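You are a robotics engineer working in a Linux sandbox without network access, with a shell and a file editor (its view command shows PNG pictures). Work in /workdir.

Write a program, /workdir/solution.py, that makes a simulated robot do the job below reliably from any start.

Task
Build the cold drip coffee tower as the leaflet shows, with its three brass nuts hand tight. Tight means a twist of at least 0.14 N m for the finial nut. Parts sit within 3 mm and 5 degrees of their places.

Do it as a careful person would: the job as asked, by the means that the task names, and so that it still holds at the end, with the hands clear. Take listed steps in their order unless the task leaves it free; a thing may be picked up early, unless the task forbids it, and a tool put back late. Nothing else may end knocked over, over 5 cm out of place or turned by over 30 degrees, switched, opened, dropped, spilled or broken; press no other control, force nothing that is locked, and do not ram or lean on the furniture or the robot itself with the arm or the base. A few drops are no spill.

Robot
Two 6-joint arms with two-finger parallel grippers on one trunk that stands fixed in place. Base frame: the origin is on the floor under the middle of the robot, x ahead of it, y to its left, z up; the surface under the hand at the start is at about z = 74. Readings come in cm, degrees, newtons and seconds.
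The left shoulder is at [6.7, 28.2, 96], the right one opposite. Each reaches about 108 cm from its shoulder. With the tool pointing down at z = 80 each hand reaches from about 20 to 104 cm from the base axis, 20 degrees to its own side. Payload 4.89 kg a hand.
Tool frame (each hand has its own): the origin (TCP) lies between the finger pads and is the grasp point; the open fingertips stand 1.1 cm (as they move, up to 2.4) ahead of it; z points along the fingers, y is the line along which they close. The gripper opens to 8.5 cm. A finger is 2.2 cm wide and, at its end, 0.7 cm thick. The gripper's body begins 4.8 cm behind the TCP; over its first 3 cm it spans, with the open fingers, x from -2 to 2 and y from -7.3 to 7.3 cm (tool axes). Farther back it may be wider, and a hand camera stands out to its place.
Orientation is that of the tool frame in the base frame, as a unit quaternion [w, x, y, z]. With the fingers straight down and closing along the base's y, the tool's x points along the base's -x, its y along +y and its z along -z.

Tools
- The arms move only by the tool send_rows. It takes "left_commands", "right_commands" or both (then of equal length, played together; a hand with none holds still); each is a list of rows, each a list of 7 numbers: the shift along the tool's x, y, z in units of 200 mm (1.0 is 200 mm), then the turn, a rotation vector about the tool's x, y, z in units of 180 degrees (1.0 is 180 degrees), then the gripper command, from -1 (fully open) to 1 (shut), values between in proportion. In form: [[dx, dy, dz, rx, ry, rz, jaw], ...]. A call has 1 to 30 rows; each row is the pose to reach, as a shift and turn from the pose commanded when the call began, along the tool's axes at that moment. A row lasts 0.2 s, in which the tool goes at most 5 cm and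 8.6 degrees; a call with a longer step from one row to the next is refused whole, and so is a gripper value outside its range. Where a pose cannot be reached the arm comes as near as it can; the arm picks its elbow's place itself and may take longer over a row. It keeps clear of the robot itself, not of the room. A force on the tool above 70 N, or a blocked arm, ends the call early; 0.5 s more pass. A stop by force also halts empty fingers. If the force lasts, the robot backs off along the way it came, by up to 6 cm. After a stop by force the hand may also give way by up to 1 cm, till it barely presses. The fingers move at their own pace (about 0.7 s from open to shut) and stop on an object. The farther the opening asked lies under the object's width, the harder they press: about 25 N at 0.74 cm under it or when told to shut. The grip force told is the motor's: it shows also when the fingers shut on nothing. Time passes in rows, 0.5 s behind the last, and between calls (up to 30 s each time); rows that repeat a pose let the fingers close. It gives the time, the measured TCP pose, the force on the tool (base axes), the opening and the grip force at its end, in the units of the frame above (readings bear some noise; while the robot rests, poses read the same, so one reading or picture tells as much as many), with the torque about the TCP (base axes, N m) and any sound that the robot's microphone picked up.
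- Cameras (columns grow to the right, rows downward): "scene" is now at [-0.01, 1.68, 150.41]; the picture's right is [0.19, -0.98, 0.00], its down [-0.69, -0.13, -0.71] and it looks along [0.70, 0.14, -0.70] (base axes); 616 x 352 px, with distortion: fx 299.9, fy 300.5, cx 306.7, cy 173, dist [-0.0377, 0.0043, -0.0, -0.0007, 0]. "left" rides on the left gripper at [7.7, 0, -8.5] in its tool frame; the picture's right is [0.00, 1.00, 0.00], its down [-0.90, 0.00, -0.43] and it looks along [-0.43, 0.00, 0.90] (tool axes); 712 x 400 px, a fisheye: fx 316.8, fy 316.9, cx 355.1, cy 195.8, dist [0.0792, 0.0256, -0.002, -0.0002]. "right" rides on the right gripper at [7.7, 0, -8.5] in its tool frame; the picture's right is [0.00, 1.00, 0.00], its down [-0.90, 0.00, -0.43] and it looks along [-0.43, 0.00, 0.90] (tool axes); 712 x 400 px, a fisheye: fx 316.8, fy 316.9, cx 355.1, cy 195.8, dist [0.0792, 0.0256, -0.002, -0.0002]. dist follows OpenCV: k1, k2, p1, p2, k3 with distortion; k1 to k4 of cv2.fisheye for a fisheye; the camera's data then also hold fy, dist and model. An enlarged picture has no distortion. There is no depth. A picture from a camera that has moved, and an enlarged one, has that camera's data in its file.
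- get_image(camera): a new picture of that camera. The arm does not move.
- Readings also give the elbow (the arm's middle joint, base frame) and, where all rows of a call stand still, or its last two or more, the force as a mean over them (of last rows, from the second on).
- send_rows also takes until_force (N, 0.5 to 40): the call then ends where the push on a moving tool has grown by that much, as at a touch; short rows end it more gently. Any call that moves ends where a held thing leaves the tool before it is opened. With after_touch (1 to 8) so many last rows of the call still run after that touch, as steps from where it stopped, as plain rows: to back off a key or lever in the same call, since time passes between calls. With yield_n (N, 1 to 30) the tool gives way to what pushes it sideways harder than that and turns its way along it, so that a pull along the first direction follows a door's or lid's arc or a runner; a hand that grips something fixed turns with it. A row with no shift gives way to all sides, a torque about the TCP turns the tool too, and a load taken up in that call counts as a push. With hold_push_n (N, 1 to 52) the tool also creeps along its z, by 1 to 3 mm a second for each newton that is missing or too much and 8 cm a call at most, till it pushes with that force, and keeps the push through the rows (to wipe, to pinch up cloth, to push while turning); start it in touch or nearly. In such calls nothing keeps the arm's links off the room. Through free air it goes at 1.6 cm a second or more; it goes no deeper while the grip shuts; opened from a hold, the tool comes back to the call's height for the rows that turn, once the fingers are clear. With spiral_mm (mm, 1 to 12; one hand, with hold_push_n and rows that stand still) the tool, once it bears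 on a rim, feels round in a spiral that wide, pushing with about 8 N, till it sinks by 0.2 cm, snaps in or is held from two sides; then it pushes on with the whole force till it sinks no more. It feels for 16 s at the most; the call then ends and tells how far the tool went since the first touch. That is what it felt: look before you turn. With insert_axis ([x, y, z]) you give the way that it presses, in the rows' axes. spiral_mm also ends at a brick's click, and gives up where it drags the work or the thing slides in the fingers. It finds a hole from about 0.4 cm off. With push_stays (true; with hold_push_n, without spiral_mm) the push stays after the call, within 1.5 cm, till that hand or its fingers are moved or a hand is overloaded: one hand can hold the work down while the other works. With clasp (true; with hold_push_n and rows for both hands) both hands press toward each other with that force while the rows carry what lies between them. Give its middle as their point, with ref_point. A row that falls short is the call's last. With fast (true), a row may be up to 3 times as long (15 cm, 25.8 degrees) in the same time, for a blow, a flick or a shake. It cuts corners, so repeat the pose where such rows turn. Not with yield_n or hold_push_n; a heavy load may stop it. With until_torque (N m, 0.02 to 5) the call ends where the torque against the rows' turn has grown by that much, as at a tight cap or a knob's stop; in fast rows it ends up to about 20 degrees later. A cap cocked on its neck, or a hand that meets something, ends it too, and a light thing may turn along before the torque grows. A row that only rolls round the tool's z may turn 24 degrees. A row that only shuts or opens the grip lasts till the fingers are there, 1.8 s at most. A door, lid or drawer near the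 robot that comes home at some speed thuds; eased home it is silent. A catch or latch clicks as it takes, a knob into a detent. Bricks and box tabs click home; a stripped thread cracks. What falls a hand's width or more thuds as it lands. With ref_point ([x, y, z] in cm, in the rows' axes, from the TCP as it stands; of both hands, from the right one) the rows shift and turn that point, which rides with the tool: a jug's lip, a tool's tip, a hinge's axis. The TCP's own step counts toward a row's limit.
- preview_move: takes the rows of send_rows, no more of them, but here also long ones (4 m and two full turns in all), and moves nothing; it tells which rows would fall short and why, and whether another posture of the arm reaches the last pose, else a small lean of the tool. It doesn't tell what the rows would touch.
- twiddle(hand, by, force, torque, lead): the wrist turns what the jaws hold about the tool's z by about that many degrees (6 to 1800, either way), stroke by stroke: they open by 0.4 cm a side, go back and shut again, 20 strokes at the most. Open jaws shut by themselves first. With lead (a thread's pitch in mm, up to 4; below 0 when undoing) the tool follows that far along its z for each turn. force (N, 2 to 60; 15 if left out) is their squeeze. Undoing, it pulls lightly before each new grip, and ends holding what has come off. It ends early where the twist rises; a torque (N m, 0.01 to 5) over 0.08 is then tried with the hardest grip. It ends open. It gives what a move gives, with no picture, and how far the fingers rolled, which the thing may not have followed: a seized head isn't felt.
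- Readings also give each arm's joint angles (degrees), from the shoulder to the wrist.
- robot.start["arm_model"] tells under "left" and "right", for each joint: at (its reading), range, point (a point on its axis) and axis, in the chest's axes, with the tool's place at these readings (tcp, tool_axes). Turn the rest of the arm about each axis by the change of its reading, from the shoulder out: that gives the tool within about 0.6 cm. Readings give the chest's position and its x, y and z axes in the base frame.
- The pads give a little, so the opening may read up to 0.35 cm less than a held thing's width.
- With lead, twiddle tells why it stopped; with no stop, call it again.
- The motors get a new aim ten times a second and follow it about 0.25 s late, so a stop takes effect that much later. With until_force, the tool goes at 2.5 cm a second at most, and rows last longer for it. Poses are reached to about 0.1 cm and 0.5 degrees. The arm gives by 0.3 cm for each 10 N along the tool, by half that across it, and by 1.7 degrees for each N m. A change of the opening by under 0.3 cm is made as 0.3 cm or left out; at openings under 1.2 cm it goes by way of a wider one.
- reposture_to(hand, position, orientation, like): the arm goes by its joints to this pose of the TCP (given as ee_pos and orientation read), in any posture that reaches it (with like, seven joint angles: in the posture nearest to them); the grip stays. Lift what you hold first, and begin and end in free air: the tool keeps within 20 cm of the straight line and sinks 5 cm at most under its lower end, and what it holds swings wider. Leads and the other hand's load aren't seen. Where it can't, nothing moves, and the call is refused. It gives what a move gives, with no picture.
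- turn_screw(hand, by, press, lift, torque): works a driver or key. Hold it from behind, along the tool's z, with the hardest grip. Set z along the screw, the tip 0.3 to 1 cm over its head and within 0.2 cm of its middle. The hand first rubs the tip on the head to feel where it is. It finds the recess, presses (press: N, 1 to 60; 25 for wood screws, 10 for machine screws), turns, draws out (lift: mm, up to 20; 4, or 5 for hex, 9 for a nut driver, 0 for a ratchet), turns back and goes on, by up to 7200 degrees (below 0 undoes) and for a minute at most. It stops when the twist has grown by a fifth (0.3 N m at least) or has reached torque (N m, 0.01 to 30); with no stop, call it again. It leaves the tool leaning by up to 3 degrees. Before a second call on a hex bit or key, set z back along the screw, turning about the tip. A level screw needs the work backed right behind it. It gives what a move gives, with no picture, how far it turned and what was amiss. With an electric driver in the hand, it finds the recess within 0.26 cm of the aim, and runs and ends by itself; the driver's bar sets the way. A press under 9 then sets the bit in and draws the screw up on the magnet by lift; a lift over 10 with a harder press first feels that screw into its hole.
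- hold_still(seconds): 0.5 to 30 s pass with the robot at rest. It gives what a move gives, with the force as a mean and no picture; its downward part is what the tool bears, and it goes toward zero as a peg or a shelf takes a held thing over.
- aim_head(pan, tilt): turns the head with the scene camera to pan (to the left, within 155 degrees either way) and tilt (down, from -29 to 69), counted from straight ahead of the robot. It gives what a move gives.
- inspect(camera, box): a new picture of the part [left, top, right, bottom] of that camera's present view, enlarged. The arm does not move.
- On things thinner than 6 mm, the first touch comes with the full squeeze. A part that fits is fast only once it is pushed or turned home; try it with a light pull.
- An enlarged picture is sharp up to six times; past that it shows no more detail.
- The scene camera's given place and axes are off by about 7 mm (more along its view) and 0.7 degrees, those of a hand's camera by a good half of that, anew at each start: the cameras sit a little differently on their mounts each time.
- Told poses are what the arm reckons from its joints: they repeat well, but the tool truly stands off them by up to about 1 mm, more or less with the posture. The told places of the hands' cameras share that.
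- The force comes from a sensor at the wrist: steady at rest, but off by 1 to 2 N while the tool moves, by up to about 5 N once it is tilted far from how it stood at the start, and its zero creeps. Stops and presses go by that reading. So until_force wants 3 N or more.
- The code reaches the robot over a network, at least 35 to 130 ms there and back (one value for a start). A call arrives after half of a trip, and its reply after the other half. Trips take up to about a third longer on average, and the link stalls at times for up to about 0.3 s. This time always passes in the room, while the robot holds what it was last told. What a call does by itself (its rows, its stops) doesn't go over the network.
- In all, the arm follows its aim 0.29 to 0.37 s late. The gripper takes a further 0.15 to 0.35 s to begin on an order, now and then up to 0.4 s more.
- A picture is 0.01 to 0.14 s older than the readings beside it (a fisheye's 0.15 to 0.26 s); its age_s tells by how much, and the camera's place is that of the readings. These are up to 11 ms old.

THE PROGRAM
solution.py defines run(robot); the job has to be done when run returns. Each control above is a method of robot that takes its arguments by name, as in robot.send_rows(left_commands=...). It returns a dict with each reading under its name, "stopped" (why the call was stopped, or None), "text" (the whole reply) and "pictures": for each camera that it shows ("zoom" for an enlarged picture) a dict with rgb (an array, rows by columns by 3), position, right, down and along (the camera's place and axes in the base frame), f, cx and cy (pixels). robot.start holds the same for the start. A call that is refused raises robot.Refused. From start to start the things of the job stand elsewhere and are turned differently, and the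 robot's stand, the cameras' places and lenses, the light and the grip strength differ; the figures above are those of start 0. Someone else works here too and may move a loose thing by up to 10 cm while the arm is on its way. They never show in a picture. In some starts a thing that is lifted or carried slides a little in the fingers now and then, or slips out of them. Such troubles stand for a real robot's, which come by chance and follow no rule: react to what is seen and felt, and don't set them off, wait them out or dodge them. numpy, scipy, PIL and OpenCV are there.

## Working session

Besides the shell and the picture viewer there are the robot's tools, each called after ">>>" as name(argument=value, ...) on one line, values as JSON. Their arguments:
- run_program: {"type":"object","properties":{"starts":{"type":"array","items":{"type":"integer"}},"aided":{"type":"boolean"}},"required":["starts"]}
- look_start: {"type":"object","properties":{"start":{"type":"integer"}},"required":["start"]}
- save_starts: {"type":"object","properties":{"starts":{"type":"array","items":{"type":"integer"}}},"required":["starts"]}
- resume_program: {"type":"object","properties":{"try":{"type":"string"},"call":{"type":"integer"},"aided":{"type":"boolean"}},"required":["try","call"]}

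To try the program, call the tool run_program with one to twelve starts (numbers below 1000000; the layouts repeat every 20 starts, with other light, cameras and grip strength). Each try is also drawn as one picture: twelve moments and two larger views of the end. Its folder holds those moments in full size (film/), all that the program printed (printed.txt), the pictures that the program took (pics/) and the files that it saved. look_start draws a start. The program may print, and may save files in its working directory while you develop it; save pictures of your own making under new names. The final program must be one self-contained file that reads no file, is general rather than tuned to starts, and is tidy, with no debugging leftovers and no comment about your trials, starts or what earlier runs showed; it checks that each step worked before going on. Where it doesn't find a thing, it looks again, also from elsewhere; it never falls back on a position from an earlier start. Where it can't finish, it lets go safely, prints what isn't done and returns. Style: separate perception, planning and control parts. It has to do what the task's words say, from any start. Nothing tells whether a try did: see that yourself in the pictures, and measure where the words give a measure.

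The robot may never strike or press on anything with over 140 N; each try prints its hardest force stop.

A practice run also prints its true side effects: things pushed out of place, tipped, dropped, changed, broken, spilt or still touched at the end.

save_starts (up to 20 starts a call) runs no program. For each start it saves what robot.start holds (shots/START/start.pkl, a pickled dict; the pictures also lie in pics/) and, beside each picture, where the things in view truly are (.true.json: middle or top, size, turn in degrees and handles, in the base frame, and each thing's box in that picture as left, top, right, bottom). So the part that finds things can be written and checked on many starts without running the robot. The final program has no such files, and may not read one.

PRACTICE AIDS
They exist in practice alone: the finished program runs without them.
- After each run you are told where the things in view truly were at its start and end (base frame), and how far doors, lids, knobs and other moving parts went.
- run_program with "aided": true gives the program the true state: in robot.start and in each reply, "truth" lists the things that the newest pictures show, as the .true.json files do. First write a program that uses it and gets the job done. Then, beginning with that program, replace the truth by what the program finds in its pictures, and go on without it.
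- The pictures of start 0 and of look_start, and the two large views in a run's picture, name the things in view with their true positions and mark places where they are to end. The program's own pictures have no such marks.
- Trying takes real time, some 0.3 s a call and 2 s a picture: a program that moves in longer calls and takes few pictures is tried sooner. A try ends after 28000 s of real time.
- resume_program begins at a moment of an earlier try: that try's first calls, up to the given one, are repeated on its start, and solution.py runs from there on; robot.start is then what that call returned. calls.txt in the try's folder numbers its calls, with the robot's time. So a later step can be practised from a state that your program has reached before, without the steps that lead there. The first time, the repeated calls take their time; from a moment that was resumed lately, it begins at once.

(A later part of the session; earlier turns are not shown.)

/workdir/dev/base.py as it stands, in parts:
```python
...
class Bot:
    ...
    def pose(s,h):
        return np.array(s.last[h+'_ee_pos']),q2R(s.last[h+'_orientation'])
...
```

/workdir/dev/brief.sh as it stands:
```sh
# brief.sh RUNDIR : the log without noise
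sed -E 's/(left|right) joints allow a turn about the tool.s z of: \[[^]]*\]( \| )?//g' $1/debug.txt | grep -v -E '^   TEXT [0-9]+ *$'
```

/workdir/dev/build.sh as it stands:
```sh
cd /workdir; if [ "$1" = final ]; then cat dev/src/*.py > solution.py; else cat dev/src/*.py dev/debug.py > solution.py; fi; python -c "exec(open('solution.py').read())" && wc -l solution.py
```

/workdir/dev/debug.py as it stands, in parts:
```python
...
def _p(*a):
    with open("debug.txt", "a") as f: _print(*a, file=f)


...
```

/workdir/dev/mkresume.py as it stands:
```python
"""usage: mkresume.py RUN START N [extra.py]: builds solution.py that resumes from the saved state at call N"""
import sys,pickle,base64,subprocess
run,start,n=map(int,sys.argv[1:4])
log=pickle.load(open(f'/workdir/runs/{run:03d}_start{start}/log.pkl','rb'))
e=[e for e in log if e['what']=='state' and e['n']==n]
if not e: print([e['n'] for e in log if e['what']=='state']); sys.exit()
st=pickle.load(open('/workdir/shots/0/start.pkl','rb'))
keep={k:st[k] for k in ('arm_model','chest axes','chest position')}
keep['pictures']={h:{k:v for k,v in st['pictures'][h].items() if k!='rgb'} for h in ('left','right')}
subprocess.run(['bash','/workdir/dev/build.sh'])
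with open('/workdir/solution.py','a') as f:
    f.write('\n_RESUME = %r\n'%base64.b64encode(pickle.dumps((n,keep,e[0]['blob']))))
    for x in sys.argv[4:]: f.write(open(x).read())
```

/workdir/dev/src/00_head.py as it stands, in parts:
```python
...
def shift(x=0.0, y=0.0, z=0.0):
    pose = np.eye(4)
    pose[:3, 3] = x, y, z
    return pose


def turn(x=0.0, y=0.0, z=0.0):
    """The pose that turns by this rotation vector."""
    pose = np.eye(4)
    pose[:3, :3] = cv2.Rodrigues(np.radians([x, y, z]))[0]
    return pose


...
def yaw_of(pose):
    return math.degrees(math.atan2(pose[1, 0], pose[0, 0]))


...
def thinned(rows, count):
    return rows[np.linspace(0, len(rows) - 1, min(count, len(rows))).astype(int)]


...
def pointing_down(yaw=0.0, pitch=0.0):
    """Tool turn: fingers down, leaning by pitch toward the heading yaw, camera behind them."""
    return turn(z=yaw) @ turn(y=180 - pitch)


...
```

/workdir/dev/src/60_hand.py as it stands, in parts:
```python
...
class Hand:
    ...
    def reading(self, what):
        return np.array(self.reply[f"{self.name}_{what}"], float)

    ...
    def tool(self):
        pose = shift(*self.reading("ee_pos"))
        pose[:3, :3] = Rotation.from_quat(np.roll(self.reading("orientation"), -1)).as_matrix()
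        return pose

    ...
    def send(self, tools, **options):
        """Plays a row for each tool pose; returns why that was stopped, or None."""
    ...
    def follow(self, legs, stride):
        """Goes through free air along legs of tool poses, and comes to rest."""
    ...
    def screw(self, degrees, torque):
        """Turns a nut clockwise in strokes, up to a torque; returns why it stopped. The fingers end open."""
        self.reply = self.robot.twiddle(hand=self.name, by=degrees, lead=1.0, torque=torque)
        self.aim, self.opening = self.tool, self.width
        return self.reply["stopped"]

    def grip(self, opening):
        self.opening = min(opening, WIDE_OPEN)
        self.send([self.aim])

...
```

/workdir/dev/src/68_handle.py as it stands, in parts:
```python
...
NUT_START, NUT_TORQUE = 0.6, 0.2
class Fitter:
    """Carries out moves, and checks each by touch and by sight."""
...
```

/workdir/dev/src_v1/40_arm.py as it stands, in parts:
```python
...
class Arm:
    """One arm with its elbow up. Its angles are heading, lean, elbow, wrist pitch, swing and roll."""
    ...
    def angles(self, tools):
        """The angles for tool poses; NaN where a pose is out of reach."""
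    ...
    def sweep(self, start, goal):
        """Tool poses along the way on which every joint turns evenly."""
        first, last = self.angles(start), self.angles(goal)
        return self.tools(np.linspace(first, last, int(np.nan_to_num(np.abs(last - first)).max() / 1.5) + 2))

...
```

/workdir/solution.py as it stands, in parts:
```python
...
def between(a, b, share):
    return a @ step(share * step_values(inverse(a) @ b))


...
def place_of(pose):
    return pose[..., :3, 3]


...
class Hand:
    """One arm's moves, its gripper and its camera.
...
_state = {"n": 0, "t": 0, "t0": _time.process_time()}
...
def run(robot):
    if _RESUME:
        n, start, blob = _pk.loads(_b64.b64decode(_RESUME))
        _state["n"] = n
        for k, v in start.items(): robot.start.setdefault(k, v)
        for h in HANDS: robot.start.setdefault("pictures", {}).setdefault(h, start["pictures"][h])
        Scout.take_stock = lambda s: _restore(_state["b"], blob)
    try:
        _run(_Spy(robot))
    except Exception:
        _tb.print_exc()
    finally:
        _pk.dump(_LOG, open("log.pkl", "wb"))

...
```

```bash
cd /workdir; ls runs/018_start1 runs/018_start1/film; bash dev/brief.sh runs/017_start11 | cut -c1-170 | grep -B4 -E "held#(358|416)"; bash dev/brief.sh runs/017_start0 | cut -c1-170 | grep -B4 -E "held#(73|503|117)"
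```

```text
runs/018_start1:
calls.txt
debug.txt
film
film.png
log.pkl
pics
printed.txt
solution.py

runs/018_start1/film:
00_0s.png
01_26s.png
02_77s.png
03_106s.png
04_160s.png
05_235s.png
06_299s.png
07_414s.png
08_509s.png
09_636s.png
10_869s.png
11_957s.png
[350 t=933 cpu=43] FIT nut left pitch 0 from [60.74 22.9  74.  ] to [ 71.56  15.98 100.2 ]
   see#352 nut at [60.73 22.97 74.  ] moved [-0.01  0.07  0.  ] rot [-0. -0. -0.] score 1.00
   feel#354 free off [-0.07 -0.02  0.03] F [-0.3  0.2  0.2] T [-0.04 -0.05  0.04]
   grip 1.20 -> 2.18 35N F [-0.7  0.3  0.4]
   held#358 nut slip [-0.13  0.01  0.31  0.   -0.17  0.  ] score 0.83
--
[405 t=1375 cpu=45] PARK nut right pitch 15 from [87.7 -1.4 74. ] to [ 68.8 -23.6  74. ]
   see#409 nut at [87.73 -1.44 74.  ] moved [ 0.03 -0.04  0.  ] rot [ 0. -0. -0.] score 1.00
   feel#411 free off [0.02 0.14 0.03] F [ 0.7 -0.4 -0.2] T [0.05 0.1  0.04]
   grip 1.20 -> 2.18 38N F [ 0.8 -0.3 -0.2]
   held#416 nut slip [-0.02 -0.01  0.34  0.01 -0.15 -0.01] score 0.93
[65 t=183 cpu=34] PARK nut left pitch -15 from [71.66 13.3  74.  ] to [66.4 29.2 74. ]
   see#67 nut at [71.77 13.51 74.  ] moved [0.11 0.21 0.  ] rot [-0.  0.  0.] score 0.99
   feel#69 free off [0.05 0.01 0.05] F [ 0.3 -1.6  0.1] T [ 0.24  0.03 -0.01]
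   grip 1.20 -> 2.16 23N F [ 0.2 -1.6 -0.2]
   held#73 nut slip [-0.23  0.01  0.41 -0.   -0.06 -0.  ] score 0.73
--
   follow#111 miss [-0.2  -0.14  0.09  0.19  0.17  0.45]
   feel#112 free off [ 0.28  0.01 -0.07] F [ 0.1 -0.8  0.1] T [0.15 0.02 0.03]
   grip 4.20 -> 5.13 21N F [ 0.7 -1.5  0.2]
   follow#114 miss [-0.28 -0.14  0.09  0.19  0.17  0.45]
   held#117 carafe slip [ 0.11  0.    0.17 -0.03  0.12  0.  ] score 0.42
--
[492 t=1408 cpu=55] PARK nut right pitch 15 from [64.32  6.22 74.  ] to [ 64.  -16.4  74. ]
   see#496 nut at [64.26  6.19 74.  ] moved [-0.06 -0.03  0.  ] rot [ 0. -0.  0.] score 1.00
   feel#498 free off [ 0.13 -0.1  -0.13] F [0.1 0.  0.7] T [0.   0.05 0.03]
   grip 1.20 -> 2.13 22N F [-0.2  0.2  0.8]
   held#503 nut slip [ 0.01 -0.01  0.27  0.   -0.15 -0.  ] score 0.88
```

View /workdir/runs/018_start1/film.png

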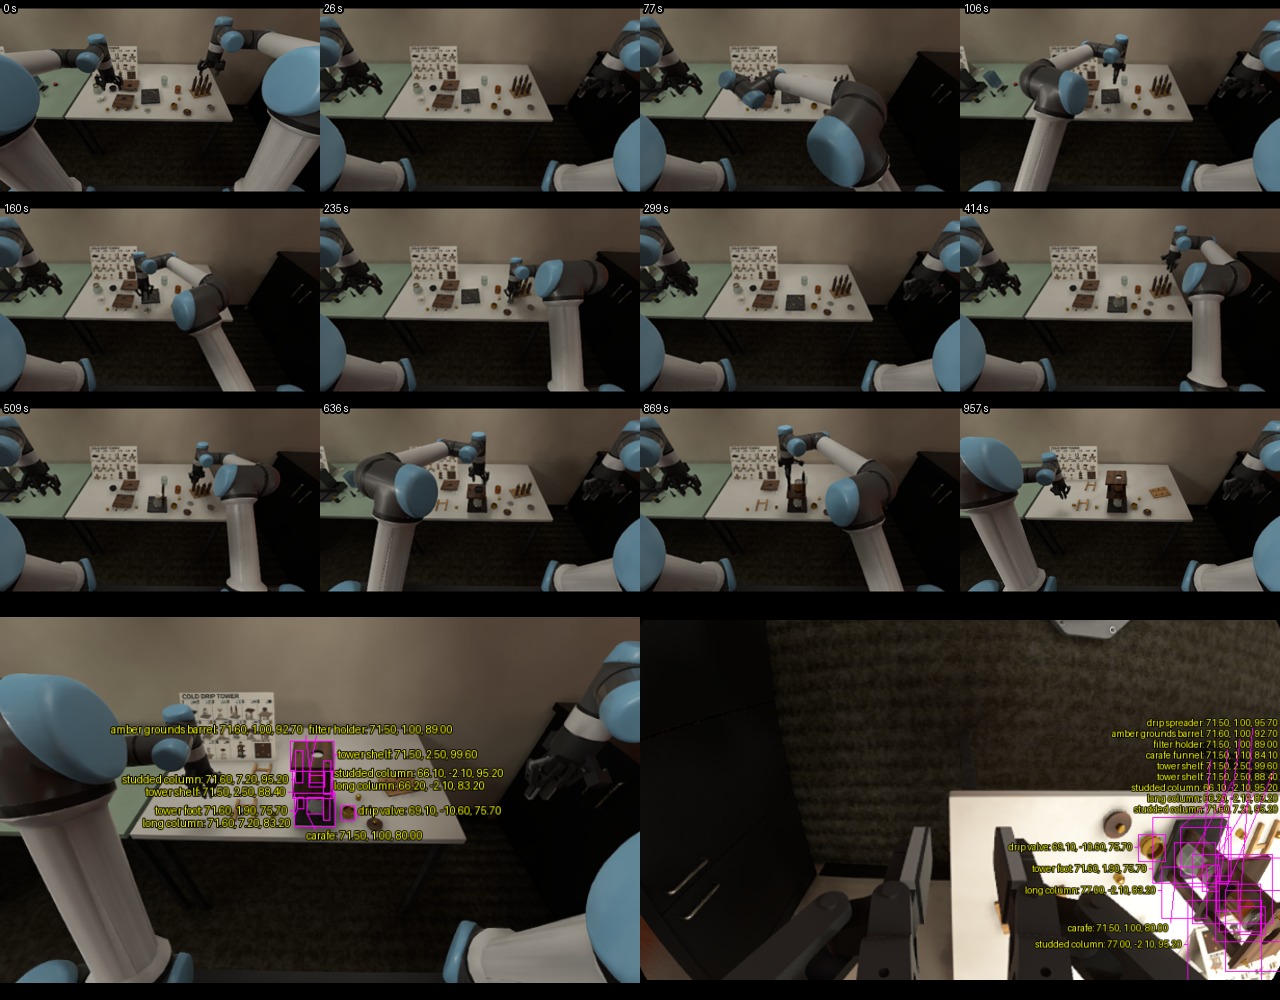

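```bash
cd /workdir; bash dev/brief.sh runs/017_start3 | cut -c1-220 | awk '/FIT nut/{c++} c==1' | head -40; bash dev/brief.sh runs/017_start3 | grep -E "FIT (nut|shelf)"
```

```text
[322 t=834 cpu=44] FIT nut left pitch 0 from [84.7  29.04 74.  ] to [ 68.61   2.84 100.2 ]
   see#324 nut at [84.59 28.99 74.  ] moved [-0.11 -0.05  0.  ] rot [-0. -0. -0.] score 0.96
   feel#326 free off [-0.02 -0.02 -0.01] F [ 0.3  0.  -0.1] T [-0.02  0.06 -0.02]
   grip 1.20 -> 2.13 31N F [0.5 0.1 0.2]
   held#331 nut slip [-0.07  0.03 -0.01 -0.    0.11 -0.  ] score 0.83
   see#331 shelf* at [74.24  0.14 99.  ] moved [-0.01 -0.03 -0.  ] rot [-0.    0.   -0.18] score 0.47
   feel#333 free off [ 0.05  0.01 -0.05] F [ 0.5  0.  -0.3] T [-0.02  0.09  0.  ]
   feel#335 touch off [0.08 0.01 1.78] F [ 0.2 -0.1  0.7] T [ 0.02 -0.02  0.  ]
   proud 0.58 side [0.05 0.01]
   TEXT 336 fingers rolled: 450.0 | strokes: 4
   screw#336 at [ 68.69   2.96 103.46] tilt 0.4 w 3.24
   TEXT 338 fingers rolled: 450.0 | strokes: 4
   screw#338 at [ 68.61   2.85 103.06] tilt 0.4 w 3.24
   TEXT 340 fingers rolled: 450.0 | strokes: 4
   screw#340 at [ 68.67   2.9  103.02] tilt 0.3 w 3.24
   TEXT 342 fingers rolled: 450.0 | strokes: 4
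   screw#342 at [ 68.61   2.78 103.  ] tilt 0.9 w 3.24
   STOP 344 twiddle the twist at the wrist rose to the torque asked for
   TEXT 344 fingers rolled: 368.0 | strokes: 5
   screw#344 at [ 68.6    2.9  103.16] tilt 0.7 w 3.27
   grip 1.20 -> 2.16 30N F [0.3 0.8 0.4]
   STOP 347 send_rows stopped in row 3 (left hand): the torque grew by the amount asked; the commanded pose is now the measured one
   tight True back [ 0.01 -0.01 -0.19 -0.07 -0.22 -2.66] T [ 0.04  0.11 -0.02]
   grip 3.10 -> 3.08 0N F [ 0.2 -0.1 -0.3]
   see#350 nut* at [ 68.67   2.84 100.2 ] moved [0.07 0.01 0.  ] rot [ 0. -0. -0.] score 0.87
[350 t=1053 cpu=45] PARK nut left pitch -38 from [102.24   3.56  74.  ] to [85.6 17.2 74. ]
   see#354 nut at [102.27   3.46  74.  ] moved [ 0.03 -0.1   0.  ] rot [0. 0. 0.] score 1.00
   feel#356 free off [ 0.05 -0.05  0.01] F [ 0.  -0.9  0.8] T [0.12 0.08 0.05]
   grip 1.20 -> 2.19 32N F [ 0.2 -1.   0.9]
   held#361 nut slip [-0.12 -0.02 -0.01 -0.01  0.18 -0.02] score 0.64
   feel#363 free off [ 0.05 -0.06 -0.02] F [ 3.3  0.9 -0.1] T [-0.05  0.37 -0.27]
   feel#365 touch off [ 0.09 -0.    1.14] F [3.1 1.3 1.1] T [-0.09  0.37 -0.26]
   proud -0.06 side [0.05 0.04]
   grip 3.10 -> 3.08 0N F [3.4 1.3 0.5]
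   see#368 nut at [85.71 17.3  74.  ] moved [0.11 0.1  0.  ] rot [-0. -0.  0.] score 0.98
[165 t=435 cpu=38] FIT shelf left pitch 0 from [68.12 24.86 75.14] to [74.24  0.17 87.8 ]
[300 t=772 cpu=43] FIT shelf left pitch 0 from [97.7  28.57 75.3 ] to [74.22  0.16 99.  ]
[322 t=834 cpu=44] FIT nut left pitch 0 from [84.7  29.04 74.  ] to [ 68.61   2.84 100.2 ]
[368 t=1097 cpu=46] FIT nut left pitch 0 from [85.71 17.3  74.  ] to [ 79.4    3.67 100.2 ]
[414 t=1359 cpu=47] FIT nut right pitch 0 from [ 68.73 -42.75  74.  ] to [ 74.85  -6.03 100.2 ]
```

```bash
cd /workdir; cat > /tmp/x2.py <<'E'

def _tighten(self, hand, nut, grasp):
    hand.move, arm = None, self.room.arms[hand.name]
    deep = nut.pose @ shift(z=0.3) @ grasp.tool
    def tell(tag):
        r = hand.robot.get_image(camera="scene")
        cols = [(t["name"][:4], t["yaw"], t["centre"][2]) for t in r["truth"] if "column" in t["name"] and np.hypot(*(np.array(t["centre"][:2]) - nut.pose[:2, 3])) < 1]
        sh = [(t["yaw"], t["centre"][2]) for t in r["truth"] if "shelf" in t["name"]]
        _p(f"## {tag} tool yaw {yaw_of(hand.tool):.1f} Tz {hand.reading('ft_torque')[2]:.2f} Fz {hand.reading('contact_force')[2]:.1f} w {hand.width} {cols} {sh}")
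    tell("start")
    for run_of_thread in range(10):
        stop = hand.screw(450, NUT_TORQUE)
        if run_of_thread == 0 or stop: _p(hand.reply["text"])
        hand.follow([arm.sweep(hand.aim, deep)], 0.5)
        tell("screw")
        if stop: break
    hand.grip(grasp.width - 1.0)
    tell("gripped")
    base = hand.aim
    for a in [*range(2, 21, 2), *range(18, -13, -2)]:
        hand.send([base @ turn(z=-a)] * 3)
        tell(f"back {a}")
    raise ValueError("done")
Fitter.tighten = _tighten
E
python dev/mkresume.py 17 3 322 /tmp/x2.py
```

```text
2192 solution.py
```

>>> resume_program(try="017_start3", call=322, aided=true)

```text
start 3: the program ran to its end; ended at 1084 s after 83 calls; force stops 0; side effects: cd nut1 is still touched; picture: runs/019_start3/film.png
truly, at the start (base frame, cm): tower foot middle [82.5, 0.0, 75.7], turned -78.0 degrees; long column middle [79.7, -21.5, 82.2], turned -87.0 degrees; studded column middle [73.7, -21.8, 81.2], turned -87.0 degrees; long column middle [80.0, -26.7, 82.2], turned -87.0 degrees; studded column middle [74.0, -27.0, 81.2], turned -87.0 degrees; long column middle [80.3, -31.9, 82.2], turned -87.0 degrees; studded column middle [74.3, -32.2, 81.2], turned -87.0 degrees; tower shelf middle [69.6, 24.9, 76.0], turned -92.0 degrees; tower shelf middle [96.0, 28.4, 75.9], turned 97.0 degrees; carafe middle [86.7, 48.2, 78.0], turned 21.0 degrees; carafe funnel middle [75.2, 41.2, 75.0], turned -117.0 degrees; filter holder middle [65.5, 44.2, 75.5], turned 96.0 degrees; filter disc middle [64.2, 8.9, 75.1], turned -95.0 degrees; amber grounds barrel middle [78.8, -49.5, 76.9], turned 171.0 degrees; drip spreader middle [64.6, -30.0, 74.8], turned -113.0 degrees; drip valve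 middle [67.7, -13.1, 75.7], turned -156.0 degrees
truly, at the end (base frame, cm): tower foot middle [75.0, 0.7, 75.7], turned -56.0 degrees; long column middle [79.4, 3.5, 83.3], turned -57.0 degrees; studded column middle [79.4, 3.0, 95.3], turned -58.0 degrees; long column middle [68.7, 2.9, 83.3], turned -61.0 degrees; studded column middle [68.6, 3.0, 95.2], turned -69.0 degrees; long column middle [74.5, -6.1, 83.3], turned -57.0 degrees; studded column middle [74.0, -6.4, 95.3], turned -58.0 degrees; tower shelf middle [75.5, 0.9, 88.4], turned -58.0 degrees; tower shelf middle [75.3, 0.5, 99.7], turned -62.0 degrees; carafe middle [74.2, 0.1, 80.0], turned -14.0 degrees; carafe funnel middle [74.2, 0.1, 84.1], turned -138.0 degrees; filter holder middle [74.2, 0.1, 89.1], turned 49.0 degrees; filter disc middle [74.2, 0.1, 90.5], turned -102.0 degrees; amber grounds barrel middle [74.1, 0.1, 92.7], turned -146.0 degrees; drip spreader middle [74.2, 0.0, 95.8], turned -101.0 degrees; drip valve middle [67.7, -13.1, 75.7], turned -156.0 degrees
Traceback (most recent call last):
  File "solution.py", line 2188, in run
    _run(_Spy(robot))
    ~~~~^^^^^^^^^^^^^
  File "solution.py", line 2024, in run
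    part()
    ~~~~^^
  File "solution.py", line 2004, in build
    self.advance()
    ~~~~~~~~~~~~^^
  File "solution.py", line 2057, in outer
    r = inner(*a, **k)
  File "solution.py", line 1995, in advance
    self.fitter.fit(move, stage)
    ~~~~~~~~~~~~~~~^^^^^^^^^^^^^
  File "solution.py", line 2057, in outer
    r = inner(*a, **k)
  File "solution.py", line 1922, in fit
    tight = thing.kind != "nut" or self.tighten(hand, thing, move.grasp)
                                   ~~~~~~~~~~~~^^^^^^^^^^^^^^^^^^^^^^^^^
  File "solution.py", line 2217, in _tighten
    raise ValueError("done")
ValueError: done
```

```bash
cd /workdir; grep -E "^##|STOP|proud" runs/019_start3/debug.txt | cut -c1-200
```

```text
   proud 0.54 side [ 0.02 -0.03]
## start tool yaw 135.0 Tz 0.00 Fz 0.3 w 2.13 [('long', -56.0, 83.2), ('stud', -56.0, 95.2)] [(-56.0, 88.4), (-56.0, 100.0)]
## screw tool yaw 134.8 Tz -0.01 Fz 0.1 w 3.24 [('long', -57.0, 83.2), ('stud', -61.0, 95.2)] [(-56.0, 88.4), (-56.0, 99.6)]
## screw tool yaw 134.8 Tz -0.02 Fz -0.1 w 3.24 [('long', -58.0, 83.3), ('stud', -62.0, 95.2)] [(-56.0, 88.4), (-56.0, 99.6)]
## screw tool yaw 134.5 Tz -0.02 Fz -0.7 w 3.24 [('long', -59.0, 83.2), ('stud', -63.0, 95.2)] [(-56.0, 88.4), (-56.0, 99.6)]
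## screw tool yaw 134.6 Tz -0.01 Fz -0.5 w 3.24 [('long', -59.0, 83.2), ('stud', -63.0, 95.2)] [(-56.0, 88.4), (-56.0, 99.6)]
   STOP 349 twiddle the twist at the wrist rose to the torque asked for
## screw tool yaw 134.8 Tz -0.02 Fz 0.1 w 3.27 [('long', -59.0, 83.3), ('stud', -63.0, 95.2)] [(-56.0, 88.4), (-56.0, 99.6)]
## gripped tool yaw 134.8 Tz -0.01 Fz 0.2 w 2.16 [('long', -59.0, 83.3), ('stud', -63.0, 95.2)] [(-56.0, 88.4), (-56.0, 99.6)]
## back 2 tool yaw 136.8 Tz -0.05 Fz -0.1 w 2.16 [('long', -59.0, 83.3), ('stud', -62.0, 95.2)] [(-56.0, 88.4), (-55.0, 99.6)]
## back 4 tool yaw 138.7 Tz -0.05 Fz -0.1 w 2.16 [('long', -59.0, 83.3), ('stud', -62.0, 95.2)] [(-56.0, 88.4), (-55.0, 99.6)]
## back 6 tool yaw 140.7 Tz -0.07 Fz 0.0 w 2.13 [('long', -59.0, 83.3), ('stud', -61.0, 95.2)] [(-56.0, 88.4), (-55.0, 99.6)]
## back 8 tool yaw 142.7 Tz -0.09 Fz -0.2 w 2.13 [('long', -59.0, 83.3), ('stud', -60.0, 95.2)] [(-56.0, 88.4), (-53.0, 99.7)]
## back 10 tool yaw 144.6 Tz -0.08 Fz -0.1 w 2.13 [('long', -59.0, 83.3), ('stud', -59.0, 95.2)] [(-55.0, 88.4), (-52.0, 99.7)]
## back 12 tool yaw 146.6 Tz -0.10 Fz 0.1 w 2.13 [('long', -58.0, 83.3), ('stud', -57.0, 95.2)] [(-55.0, 88.4), (-51.0, 99.7)]
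## back 14 tool yaw 148.8 Tz -0.14 Fz -0.5 w 2.13 [('long', -57.0, 83.3), ('stud', -56.0, 95.2)] [(-55.0, 88.4), (-50.0, 99.8)]
## back 16 tool yaw 150.6 Tz -0.12 Fz 1.8 w 2.13 [('long', -56.0, 83.3), ('stud', -56.0, 95.2)] [(-54.0, 88.5), (-49.0, 99.8)]
## back 18 tool yaw 152.7 Tz -0.20 Fz -0.1 w 2.13 [('long', -56.0, 83.3), ('stud', -55.0, 95.3)] [(-53.0, 88.5), (-48.0, 99.8)]
## back 20 tool yaw 154.3 Tz -0.21 Fz 1.9 w 2.16 [('long', -55.0, 83.3), ('stud', -54.0, 95.3)] [(-53.0, 88.5), (-47.0, 99.8)]
## back 18 tool yaw 152.8 Tz -0.08 Fz 2.2 w 2.16 [('long', -56.0, 83.3), ('stud', -56.0, 95.2)] [(-54.0, 88.5), (-49.0, 99.8)]
## back 16 tool yaw 150.8 Tz -0.05 Fz -0.3 w 2.13 [('long', -56.0, 83.3), ('stud', -58.0, 95.2)] [(-55.0, 88.4), (-51.0, 99.7)]
## back 14 tool yaw 148.8 Tz -0.03 Fz -0.1 w 2.13 [('long', -57.0, 83.3), ('stud', -60.0, 95.2)] [(-56.0, 88.4), (-53.0, 99.7)]
## back 12 tool yaw 146.8 Tz -0.03 Fz 0.0 w 2.13 [('long', -58.0, 83.3), ('stud', -62.0, 95.2)] [(-56.0, 88.4), (-55.0, 99.6)]
## back 10 tool yaw 145.1 Tz 0.02 Fz -0.1 w 2.13 [('long', -59.0, 83.3), ('stud', -63.0, 95.2)] [(-56.0, 88.4), (-56.0, 99.6)]
## back 8 tool yaw 143.1 Tz 0.07 Fz -0.3 w 2.13 [('long', -60.0, 83.3), ('stud', -64.0, 95.2)] [(-57.0, 88.4), (-57.0, 99.6)]
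## back 6 tool yaw 141.2 Tz 0.10 Fz 0.1 w 2.13 [('long', -60.0, 83.3), ('stud', -65.0, 95.2)] [(-57.0, 88.4), (-58.0, 99.7)]
## back 4 tool yaw 139.1 Tz 0.13 Fz -0.4 w 2.13 [('long', -60.0, 83.3), ('stud', -66.0, 95.2)] [(-57.0, 88.4), (-59.0, 99.7)]
## back 2 tool yaw 137.5 Tz 0.15 Fz -0.1 w 2.13 [('long', -61.0, 83.3), ('stud', -67.0, 95.2)] [(-57.0, 88.4), (-60.0, 99.7)]
## back 0 tool yaw 135.4 Tz 0.19 Fz 0.1 w 2.13 [('long', -61.0, 83.3), ('stud', -67.0, 95.2)] [(-57.0, 88.4), (-61.0, 99.7)]
## back -2 tool yaw 133.2 Tz 0.21 Fz -0.1 w 2.16 [('long', -61.0, 83.3), ('stud', -68.0, 95.2)] [(-58.0, 88.4), (-61.0, 99.7)]
## back -4 tool yaw 131.6 Tz 0.22 Fz -0.2 w 2.16 [('long', -61.0, 83.3), ('stud', -68.0, 95.2)] [(-58.0, 88.4), (-62.0, 99.7)]
## back -6 tool yaw 129.4 Tz 0.25 Fz 0.2 w 2.16 [('long', -62.0, 83.3), ('stud', -69.0, 95.2)] [(-58.0, 88.4), (-62.0, 99.7)]
## back -8 tool yaw 127.4 Tz 0.23 Fz -0.4 w 2.16 [('long', -62.0, 83.3), ('stud', -69.0, 95.2)] [(-58.0, 88.4), (-62.0, 99.8)]
## back -10 tool yaw 125.3 Tz 0.20 Fz 0.2 w 2.16 [('long', -61.0, 83.3), ('stud', -69.0, 95.2)] [(-58.0, 88.4), (-62.0, 99.8)]
## back -12 tool yaw 123.2 Tz 0.20 Fz 0.3 w 2.19 [('long', -61.0, 83.3), ('stud', -69.0, 95.2)] [(-58.0, 88.4), (-62.0, 99.7)]
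```

```bash
cd /workdir; sed -n '333,352p' runs/019_start3/calls.txt; grep -A28 "fingers rolled" runs/019_start3/debug.txt | grep -v "^##" | sed -n '1,60p' | cut -c1-200 | head -50
```

```text
333 862.6 s send_rows
334 864.5 s send_rows
335 867.8 s send_rows
336 867.9 s get_image
337 897.9 s twiddle
338 902.2 s send_rows
339 902.2 s get_image
340 932.5 s twiddle
341 936.8 s send_rows
342 936.9 s get_image
343 967.4 s twiddle
344 971.7 s send_rows
345 971.8 s get_image
346 1002.0 s twiddle
347 1006.4 s send_rows
348 1006.4 s get_image
349 1043.9 s twiddle
350 1046.4 s send_rows
351 1046.5 s get_image
352 1047.8 s send_rows
   TEXT 337 fingers rolled: 450.0 | strokes: 4
   screw#337 at [ 68.64   2.93 103.19] tilt 0.9 w 3.24
time_s: 897.9
left_ee_pos: [68.64, 2.93, 103.19]
left_orientation: [0.006, 0.924, 0.382, 0.005]
left_contact_force: [0.3, 0.0, -0.8]
left_mean force: [0.13, 0.08, -0.77]
left_ft_torque: [0.0, 0.04, -0.01]
left_width: 3.24
left_grasp_force: 0.1
left_joint angles: [21.5, 33.2, 0.0, 63.1, 97.1, 90.0, -113.6]
left_elbow: [27.41, 32.8, 131.59]
right_ee_pos: [44.96, -49.98, 109.84]
right_orientation: [0.001, 0.002, 1.0, 0.0]
right_contact_force: [0.1, -0.3, -0.3]
right_mean force: [0.06, -0.26, -0.31]
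right_ft_torque: [0.03, 0.01, 0.01]
right_width: 2.89
right_grasp_force: 0.1
right_joint angles: [-31.3, -16.0, 0.0, 110.1, 94.2, 89.9, -31.1]
right_elbow: [-3.62, -35.29, 136.9]
chest position: [-0.01, -0.01, 95.99]
chest axes: [[1.0, 0.0, 0.0], [0.0, 1.0, 0.0], [0.0, 0.0, 1.0]]
head pan, tilt: [-0.2, 43.1]
fingers rolled: 450.0
strokes: 4
   TEXT 339 taken
   TEXT 340 fingers rolled: 450.0 | strokes: 4
   screw#340 at [ 68.67   2.91 102.95] tilt 0.3 w 3.24
   TEXT 342 taken
   TEXT 343 fingers rolled: 450.0 | strokes: 4
   screw#343 at [ 68.61   2.84 102.98] tilt 0.4 w 3.24
   TEXT 345 taken
   TEXT 346 fingers rolled: 450.0 | strokes: 4
   screw#346 at [ 68.56   2.94 102.94] tilt 0.4 w 3.24
   TEXT 348 taken
   STOP 349 twiddle the twist at the wrist rose to the torque asked for
   TEXT 349 fingers rolled: 376.0 | strokes: 5
   screw#349 at [ 68.77   2.88 103.11] tilt 0.4 w 3.27
time_s: 1043.9
left_ee_pos: [68.77, 2.88, 103.11]
left_orientation: [0.003, 0.174, 0.985, 0.002]
left_contact_force: [0.2, 0.3, -0.3]
left_mean force: [0.28, 0.09, -0.28]
left_ft_torque: [-0.06, 0.04, -0.01]
left_width: 3.27
left_grasp_force: 0.0
left_joint angles: [21.6, 33.8, 0.0, 62.1, 96.2, 90.3, 1.5]
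left_elbow: [27.68, 32.6, 131.3]
right_ee_pos: [44.96, -49.98, 109.84]
```

```bash
cd /workdir; cat > /tmp/x3.py <<'E'

def _run(robot):
    hand = Hand(robot, "left")
    at = np.array([68.61, 2.84])
    def tell(tag):
        r = hand.robot.get_image(camera="scene")
        cols = [(t["name"][:4], t["yaw"], t["centre"][2]) for t in r["truth"] if "column" in t["name"] and np.hypot(*(np.array(t["centre"][:2]) - at)) < 1]
        sh = [(t["yaw"], t["centre"][2]) for t in r["truth"] if "shelf" in t["name"]]
        _p(f"## {tag} {_state['n']} t={_state['t']} at {place_of(hand.tool)} yaw {yaw_of(hand.tool):.1f} roll {hand.reading('joint angles')[-1]} T {hand.reading('ft_torque')} F {hand.reading('contact_force')} w {hand.width} {cols} {sh}")
    tell("start")
    base = hand.aim
    for stroke in range(6):
        hand.grip(1.2)
        if stroke == 0:
            hand.send([base @ turn(z=-a) for a in (3, 6, 9, 9)])
            tell("back")
        here = hand.aim
        stop = hand.send([here] * 4 + [here @ turn(z=a) for a in np.arange(8, 161, 8)], hold_push_n=PUSHN, until_torque=0.18)
        hand.aim = hand.tool
        tell("turned")
        hand.grip(3.2)
        tell("open")
        if stop: break
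        hand.send([between(hand.aim, base, s) for s in np.linspace(0, 1, 12)] + [base])
PUSHN = 15
E
python dev/mkresume.py 17 3 322 /tmp/x3.py; sed -i 's/^        for h in HANDS: robot.start.setdefault("pictures", {}).setdefault(h, start\["pictures"\]\[h\])/&/' solution.py
```

```text
2192 solution.py
```

>>> resume_program(try="019_start3", call=345, aided=true)

```text
start 3: the program ran to its end; ended at 994 s after 14 calls; force stops 0; side effects: none; picture: runs/020_start3/film.png
truly, at the start (base frame, cm): tower foot middle [82.5, 0.0, 75.7], turned -78.0 degrees; long column middle [79.7, -21.5, 82.2], turned -87.0 degrees; studded column middle [73.7, -21.8, 81.2], turned -87.0 degrees; long column middle [80.0, -26.7, 82.2], turned -87.0 degrees; studded column middle [74.0, -27.0, 81.2], turned -87.0 degrees; long column middle [80.3, -31.9, 82.2], turned -87.0 degrees; studded column middle [74.3, -32.2, 81.2], turned -87.0 degrees; tower shelf middle [69.6, 24.9, 76.0], turned -92.0 degrees; tower shelf middle [96.0, 28.4, 75.9], turned 97.0 degrees; carafe middle [86.7, 48.2, 78.0], turned 21.0 degrees; carafe funnel middle [75.2, 41.2, 75.0], turned -117.0 degrees; filter holder middle [65.5, 44.2, 75.5], turned 96.0 degrees; filter disc middle [64.2, 8.9, 75.1], turned -95.0 degrees; amber grounds barrel middle [78.8, -49.5, 76.9], turned 171.0 degrees; drip spreader middle [64.6, -30.0, 74.8], turned -113.0 degrees; drip valve middle [67.7, -13.1, 75.7], turned -156.0 degrees
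truly, at the end (base frame, cm): tower foot middle [75.0, 0.7, 75.7], turned -56.0 degrees; long column middle [79.4, 3.6, 83.2], turned -56.0 degrees; studded column middle [79.4, 3.6, 95.2], turned -56.0 degrees; long column middle [68.6, 2.8, 83.2], turned -59.0 degrees; studded column middle [68.6, 2.9, 95.2], turned -57.0 degrees; long column middle [74.7, -6.1, 83.2], turned -55.0 degrees; studded column middle [74.7, -6.1, 95.2], turned -56.0 degrees; tower shelf middle [75.5, 1.0, 88.4], turned -56.0 degrees; tower shelf middle [75.5, 1.0, 99.6], turned -56.0 degrees; carafe middle [74.2, 0.1, 80.0], turned -14.0 degrees; carafe funnel middle [74.2, 0.1, 84.1], turned -138.0 degrees; filter holder middle [74.2, 0.1, 89.0], turned 51.0 degrees; amber grounds barrel middle [74.2, 0.1, 92.7], turned -145.0 degrees; drip spreader middle [74.3, 0.1, 95.7], turned -100.0 degrees; drip valve middle [67.7, -13.1, 75.7], turned -156.0 degrees; water flask middle [100.0, -12.4, 78.5], turned 56.0 degrees
```

```bash
cd /workdir; grep -E "^##|STOP|proud" runs/020_start3/debug.txt | cut -c1-220
```

```text
## start 323 t=0 at [ 68.69   2.94 103.04] yaw 134.5 roll -24.0 T [-0.05 -0.02 -0.02] F [-0.3  0.2 -0.7] w 3.24 [('long', -59.0, 83.2), ('stud', -63.0, 95.2)] [(-56.0, 88.4), (-56.0, 99.6)]
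## back 326 t=974.7 at [ 68.68   2.92 103.04] yaw 143.4 roll -15.1 T [ 0.    0.03 -0.03] F [-0.3 -0.3 -0.7] w 2.16 [('long', -59.0, 83.2), ('stud', -56.0, 95.2)] [(-56.0, 88.4), (-56.0, 99.6)]
## turned 328 t=980.6 at [ 68.76   2.86 102.74] yaw -16.4 roll -174.9 T [-0.09  0.02 -0.02] F [-1.2 -0.4 12.9] w 2.13 [('long', -59.0, 83.2), ('stud', -57.0, 95.2)] [(-56.0, 88.4), (-57.0, 99.6)]
## open 330 t=982.4 at [ 68.75   2.87 102.75] yaw -16.4 roll -174.9 T [-0.05  0.06 -0.01] F [ 0.3  0.2 -0.3] w 3.16 [('long', -59.0, 83.2), ('stud', -57.0, 95.2)] [(-56.0, 88.4), (-56.0, 99.6)]
   STOP 333 send_rows stopped in row 16 (left hand): the torque grew by the amount asked; the commanded pose is now the measured one
## turned 334 t=993.1 at [ 68.67   2.97 102.59] yaw 47.9 roll -110.6 T [-0.02  0.17 -0.03] F [ 1.  -0.6  1.3] w 2.13 [('long', -59.0, 83.2), ('stud', -57.0, 95.2)] [(-56.0, 88.4), (-55.0, 99.6)]
## open 336 t=994.3 at [ 68.66   2.97 102.59] yaw 47.9 roll -110.6 T [ 0.01  0.11 -0.02] F [ 0.6 -0.2 -0.6] w 3.16 [('long', -59.0, 83.2), ('stud', -57.0, 95.2)] [(-56.0, 88.4), (-56.0, 99.6)]
```

```bash
cd /workdir; cat > /tmp/x3.py <<'E'

def _run(robot):
    hand = Hand(robot, "left")
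    hand.opening = 1.2
    arm = Arm(robot.start, "left")
    at = np.array([68.61, 2.84])
    def tell(tag):
        r = hand.robot.get_image(camera="scene")
        cols = [(t["name"][:4], t["yaw"], t["centre"][2]) for t in r["truth"] if "column" in t["name"] and np.hypot(*(np.array(t["centre"][:2]) - at)) < 1]
        sh = [(t["yaw"], t["centre"][2]) for t in r["truth"] if "shelf" in t["name"]]
        _p(f"## {tag} {_state['n']} t={_state['t']} at {place_of(hand.tool)} yaw {yaw_of(hand.tool):.1f} roll {hand.reading('joint angles')[-1]} T {hand.reading('ft_torque')} F {hand.reading('contact_force')} w {hand.width} {cols} {sh}")
    tell("start")
    _p(arm.angles(hand.tool))
    base = shift(*hand.tool[:2, 3], 100.2 + 0.75 + 2.44) @ pointing_down(yaw_of(hand.tool) + 180)
    roll = arm.angles(base)[5]
    base = base @ turn(z=roll - 125)
    _p(arm.angles(base))
    def wind():
        tools = arm.sweep(hand.aim, base)
        hand.send(list(thinned(tools, len(tools) // 5 + 2)) + [base] * 2)
        hand.aim = hand.tool
    for stroke in range(14):
        if stroke:
            hand.grip(3.2)
            wind()
            hand.grip(1.2)
        here = hand.aim
        span = 125 + arm.angles(here)[5]
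        stop = hand.send([here] * 4 + [here @ turn(z=a) for a in np.arange(12, span, 12)], hold_push_n=PUSHN, until_torque=0.1)
        hand.aim = hand.tool
        tell(f"turned {span:.0f}")
        if stop: break
    hand.grip(3.2)
    tell("open")
    base = base @ shift(z=0.45)
    wind()
    hand.screw(90, 0.2)
    tell("twiddled")
PUSHN = 8
E
python dev/mkresume.py 17 3 322 /tmp/x3.py
```

```text
2192 solution.py
```

>>> resume_program(try="019_start3", call=335, aided=true)

```text
start 3: the program ran to its end; ended at 1048 s after 62 calls; force stops 0; side effects: none; picture: runs/021_start3/film.png
truly, at the start (base frame, cm): tower foot middle [82.5, 0.0, 75.7], turned -78.0 degrees; long column middle [79.7, -21.5, 82.2], turned -87.0 degrees; studded column middle [73.7, -21.8, 81.2], turned -87.0 degrees; long column middle [80.0, -26.7, 82.2], turned -87.0 degrees; studded column middle [74.0, -27.0, 81.2], turned -87.0 degrees; long column middle [80.3, -31.9, 82.2], turned -87.0 degrees; studded column middle [74.3, -32.2, 81.2], turned -87.0 degrees; tower shelf middle [69.6, 24.9, 76.0], turned -92.0 degrees; tower shelf middle [96.0, 28.4, 75.9], turned 97.0 degrees; carafe middle [86.7, 48.2, 78.0], turned 21.0 degrees; carafe funnel middle [75.2, 41.2, 75.0], turned -117.0 degrees; filter holder middle [65.5, 44.2, 75.5], turned 96.0 degrees; filter disc middle [64.2, 8.9, 75.1], turned -95.0 degrees; amber grounds barrel middle [78.8, -49.5, 76.9], turned 171.0 degrees; drip spreader middle [64.6, -30.0, 74.8], turned -113.0 degrees; drip valve middle [67.7, -13.1, 75.7], turned -156.0 degrees
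truly, at the end (base frame, cm): tower foot middle [75.0, 0.7, 75.7], turned -56.0 degrees; long column middle [79.4, 3.7, 83.3], turned -57.0 degrees; studded column middle [79.4, 3.7, 95.2], turned -56.0 degrees; long column middle [68.6, 2.8, 83.3], turned -59.0 degrees; studded column middle [68.7, 2.8, 95.2], turned -61.0 degrees; long column middle [74.7, -6.1, 83.2], turned -56.0 degrees; studded column middle [74.7, -6.1, 95.2], turned -55.0 degrees; tower shelf middle [75.5, 1.0, 88.4], turned -56.0 degrees; tower shelf middle [75.6, 1.0, 99.6], turned -56.0 degrees; carafe middle [74.2, 0.1, 80.0], turned -14.0 degrees; carafe funnel middle [74.2, 0.1, 84.1], turned -138.0 degrees; filter holder middle [74.2, 0.1, 89.1], turned 51.0 degrees; amber grounds barrel middle [74.2, 0.1, 92.7], turned -144.0 degrees; drip spreader middle [74.2, 0.1, 95.8], turned -99.0 degrees; drip valve middle [67.7, -13.1, 75.7], turned -156.0 degrees; water flask middle [100.0, -12.4, 78.5], turned 56.0 degrees
```

```bash
cd /workdir; grep -E "^##|STOP|proud|^\[|rolled" runs/021_start3/debug.txt | cut -c1-220
```

```text
## start 323 t=0 at [ 68.64   2.88 103.26] yaw 135.0 roll -23.4 T [-0.12  0.04  0.  ] F [-0.2  0.3  0.3] w 2.13 [('long', -56.0, 83.2), ('stud', -56.0, 95.2)] [(-56.0, 88.4), (-56.0, 100.0)]
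[-21.65  33.88  61.68   0.11   0.23 -23.37]
[-21.58  33.76  61.7   -0.    -0.   125.  ]
## turned 102 325 t=871.0 at [ 68.62   2.88 103.23] yaw 39.0 roll -119.4 T [0.01 0.14 0.02] F [-0.2  0.3  5.6] w 2.13 [('long', -56.0, 83.2), ('stud', -56.0, 95.2)] [(-56.0, 88.4), (-56.0, 100.0)]
## turned 249 331 t=888.3 at [ 68.7    2.85 102.94] yaw 43.5 roll -115.0 T [-0.03  0.14  0.01] F [-0.5  0.7  8.1] w 2.16 [('long', -56.0, 83.2), ('stud', -57.0, 95.2)] [(-56.0, 88.4), (-56.0, 99.6)]
## turned 250 337 t=906.8 at [ 68.61   2.86 102.9 ] yaw 43.2 roll -115.2 T [-0.01  0.04  0.01] F [-1.2 -1.1  7.6] w 2.13 [('long', -56.0, 83.2), ('stud', -58.0, 95.2)] [(-56.0, 88.4), (-56.0, 99.6)]
## turned 250 343 t=924.8 at [ 68.67   2.89 102.86] yaw 43.7 roll -114.8 T [0.07 0.07 0.01] F [-0.9 -0.1  7.8] w 2.13 [('long', -56.0, 83.2), ('stud', -59.0, 95.2)] [(-56.0, 88.4), (-56.0, 99.6)]
## turned 250 349 t=942.9 at [ 68.64   2.88 102.89] yaw 43.1 roll -115.4 T [-0.06  0.01  0.02] F [0.5 0.3 6.9] w 2.13 [('long', -56.0, 83.2), ('stud', -60.0, 95.2)] [(-56.0, 88.4), (-56.0, 99.6)]
## turned 250 355 t=960.2 at [ 68.65   2.84 102.89] yaw 43.6 roll -114.9 T [-0.06  0.09  0.01] F [-0.9  0.4  9.3] w 2.13 [('long', -56.0, 83.2), ('stud', -60.0, 95.2)] [(-56.0, 88.4), (-56.0, 99.6)]
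## turned 250 361 t=977.4 at [ 68.62   2.9  102.84] yaw 43.4 roll -115.0 T [-0.15  0.11  0.  ] F [-0.8 -0.4  6.9] w 2.13 [('long', -57.0, 83.2), ('stud', -61.0, 95.2)] [(-56.0, 88.4), (-56.0, 99.6)]
## turned 250 367 t=994.7 at [ 68.67   2.89 102.87] yaw 43.4 roll -115.0 T [-0.08 -0.1   0.01] F [-0.6  0.1  8.7] w 2.13 [('long', -57.0, 83.2), ('stud', -61.0, 95.2)] [(-56.0, 88.4), (-57.0, 99.6)]
## turned 250 373 t=1012.0 at [ 68.62   2.87 102.88] yaw 43.4 roll -115.1 T [0.01 0.07 0.01] F [-0.6  0.1  8.9] w 2.13 [('long', -57.0, 83.2), ('stud', -61.0, 95.2)] [(-56.0, 88.4), (-56.0, 99.6)]
   STOP 378 send_rows stopped in row 19 (left hand): the torque grew by the amount asked; the commanded pose is now the measured one
## turned 250 379 t=1028.0 at [ 68.56   2.89 102.96] yaw 127.7 roll -30.7 T [-0.03  0.08 -0.15] F [-0.3 -0.5  0.8] w 2.13 [('long', -55.0, 83.3), ('stud', -54.0, 95.2)] [(-54.0, 88.4), (-49.0, 99.8)]
## open 381 t=1029.4 at [ 68.71   2.88 102.93] yaw 128.6 roll -30.0 T [-0.05  0.04 -0.02] F [0.2 0.2 0. ] w 3.16 [('long', -58.0, 83.2), ('stud', -60.0, 95.2)] [(-56.0, 88.4), (-56.0, 99.6)]
   STOP 383 twiddle the twist at the wrist rose to the torque asked for
   TEXT 383 fingers rolled: 8.0 | strokes: 2
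## twiddled 384 t=1048.3 at [ 68.73   2.91 102.92] yaw -100.3 roll 101.2 T [-0.02  0.08 -0.02] F [0.5 0.  0.2] w 3.35 [('long', -59.0, 83.3), ('stud', -61.0, 95.2)] [(-56.0, 88.4), (-56.0, 99.6)]
```

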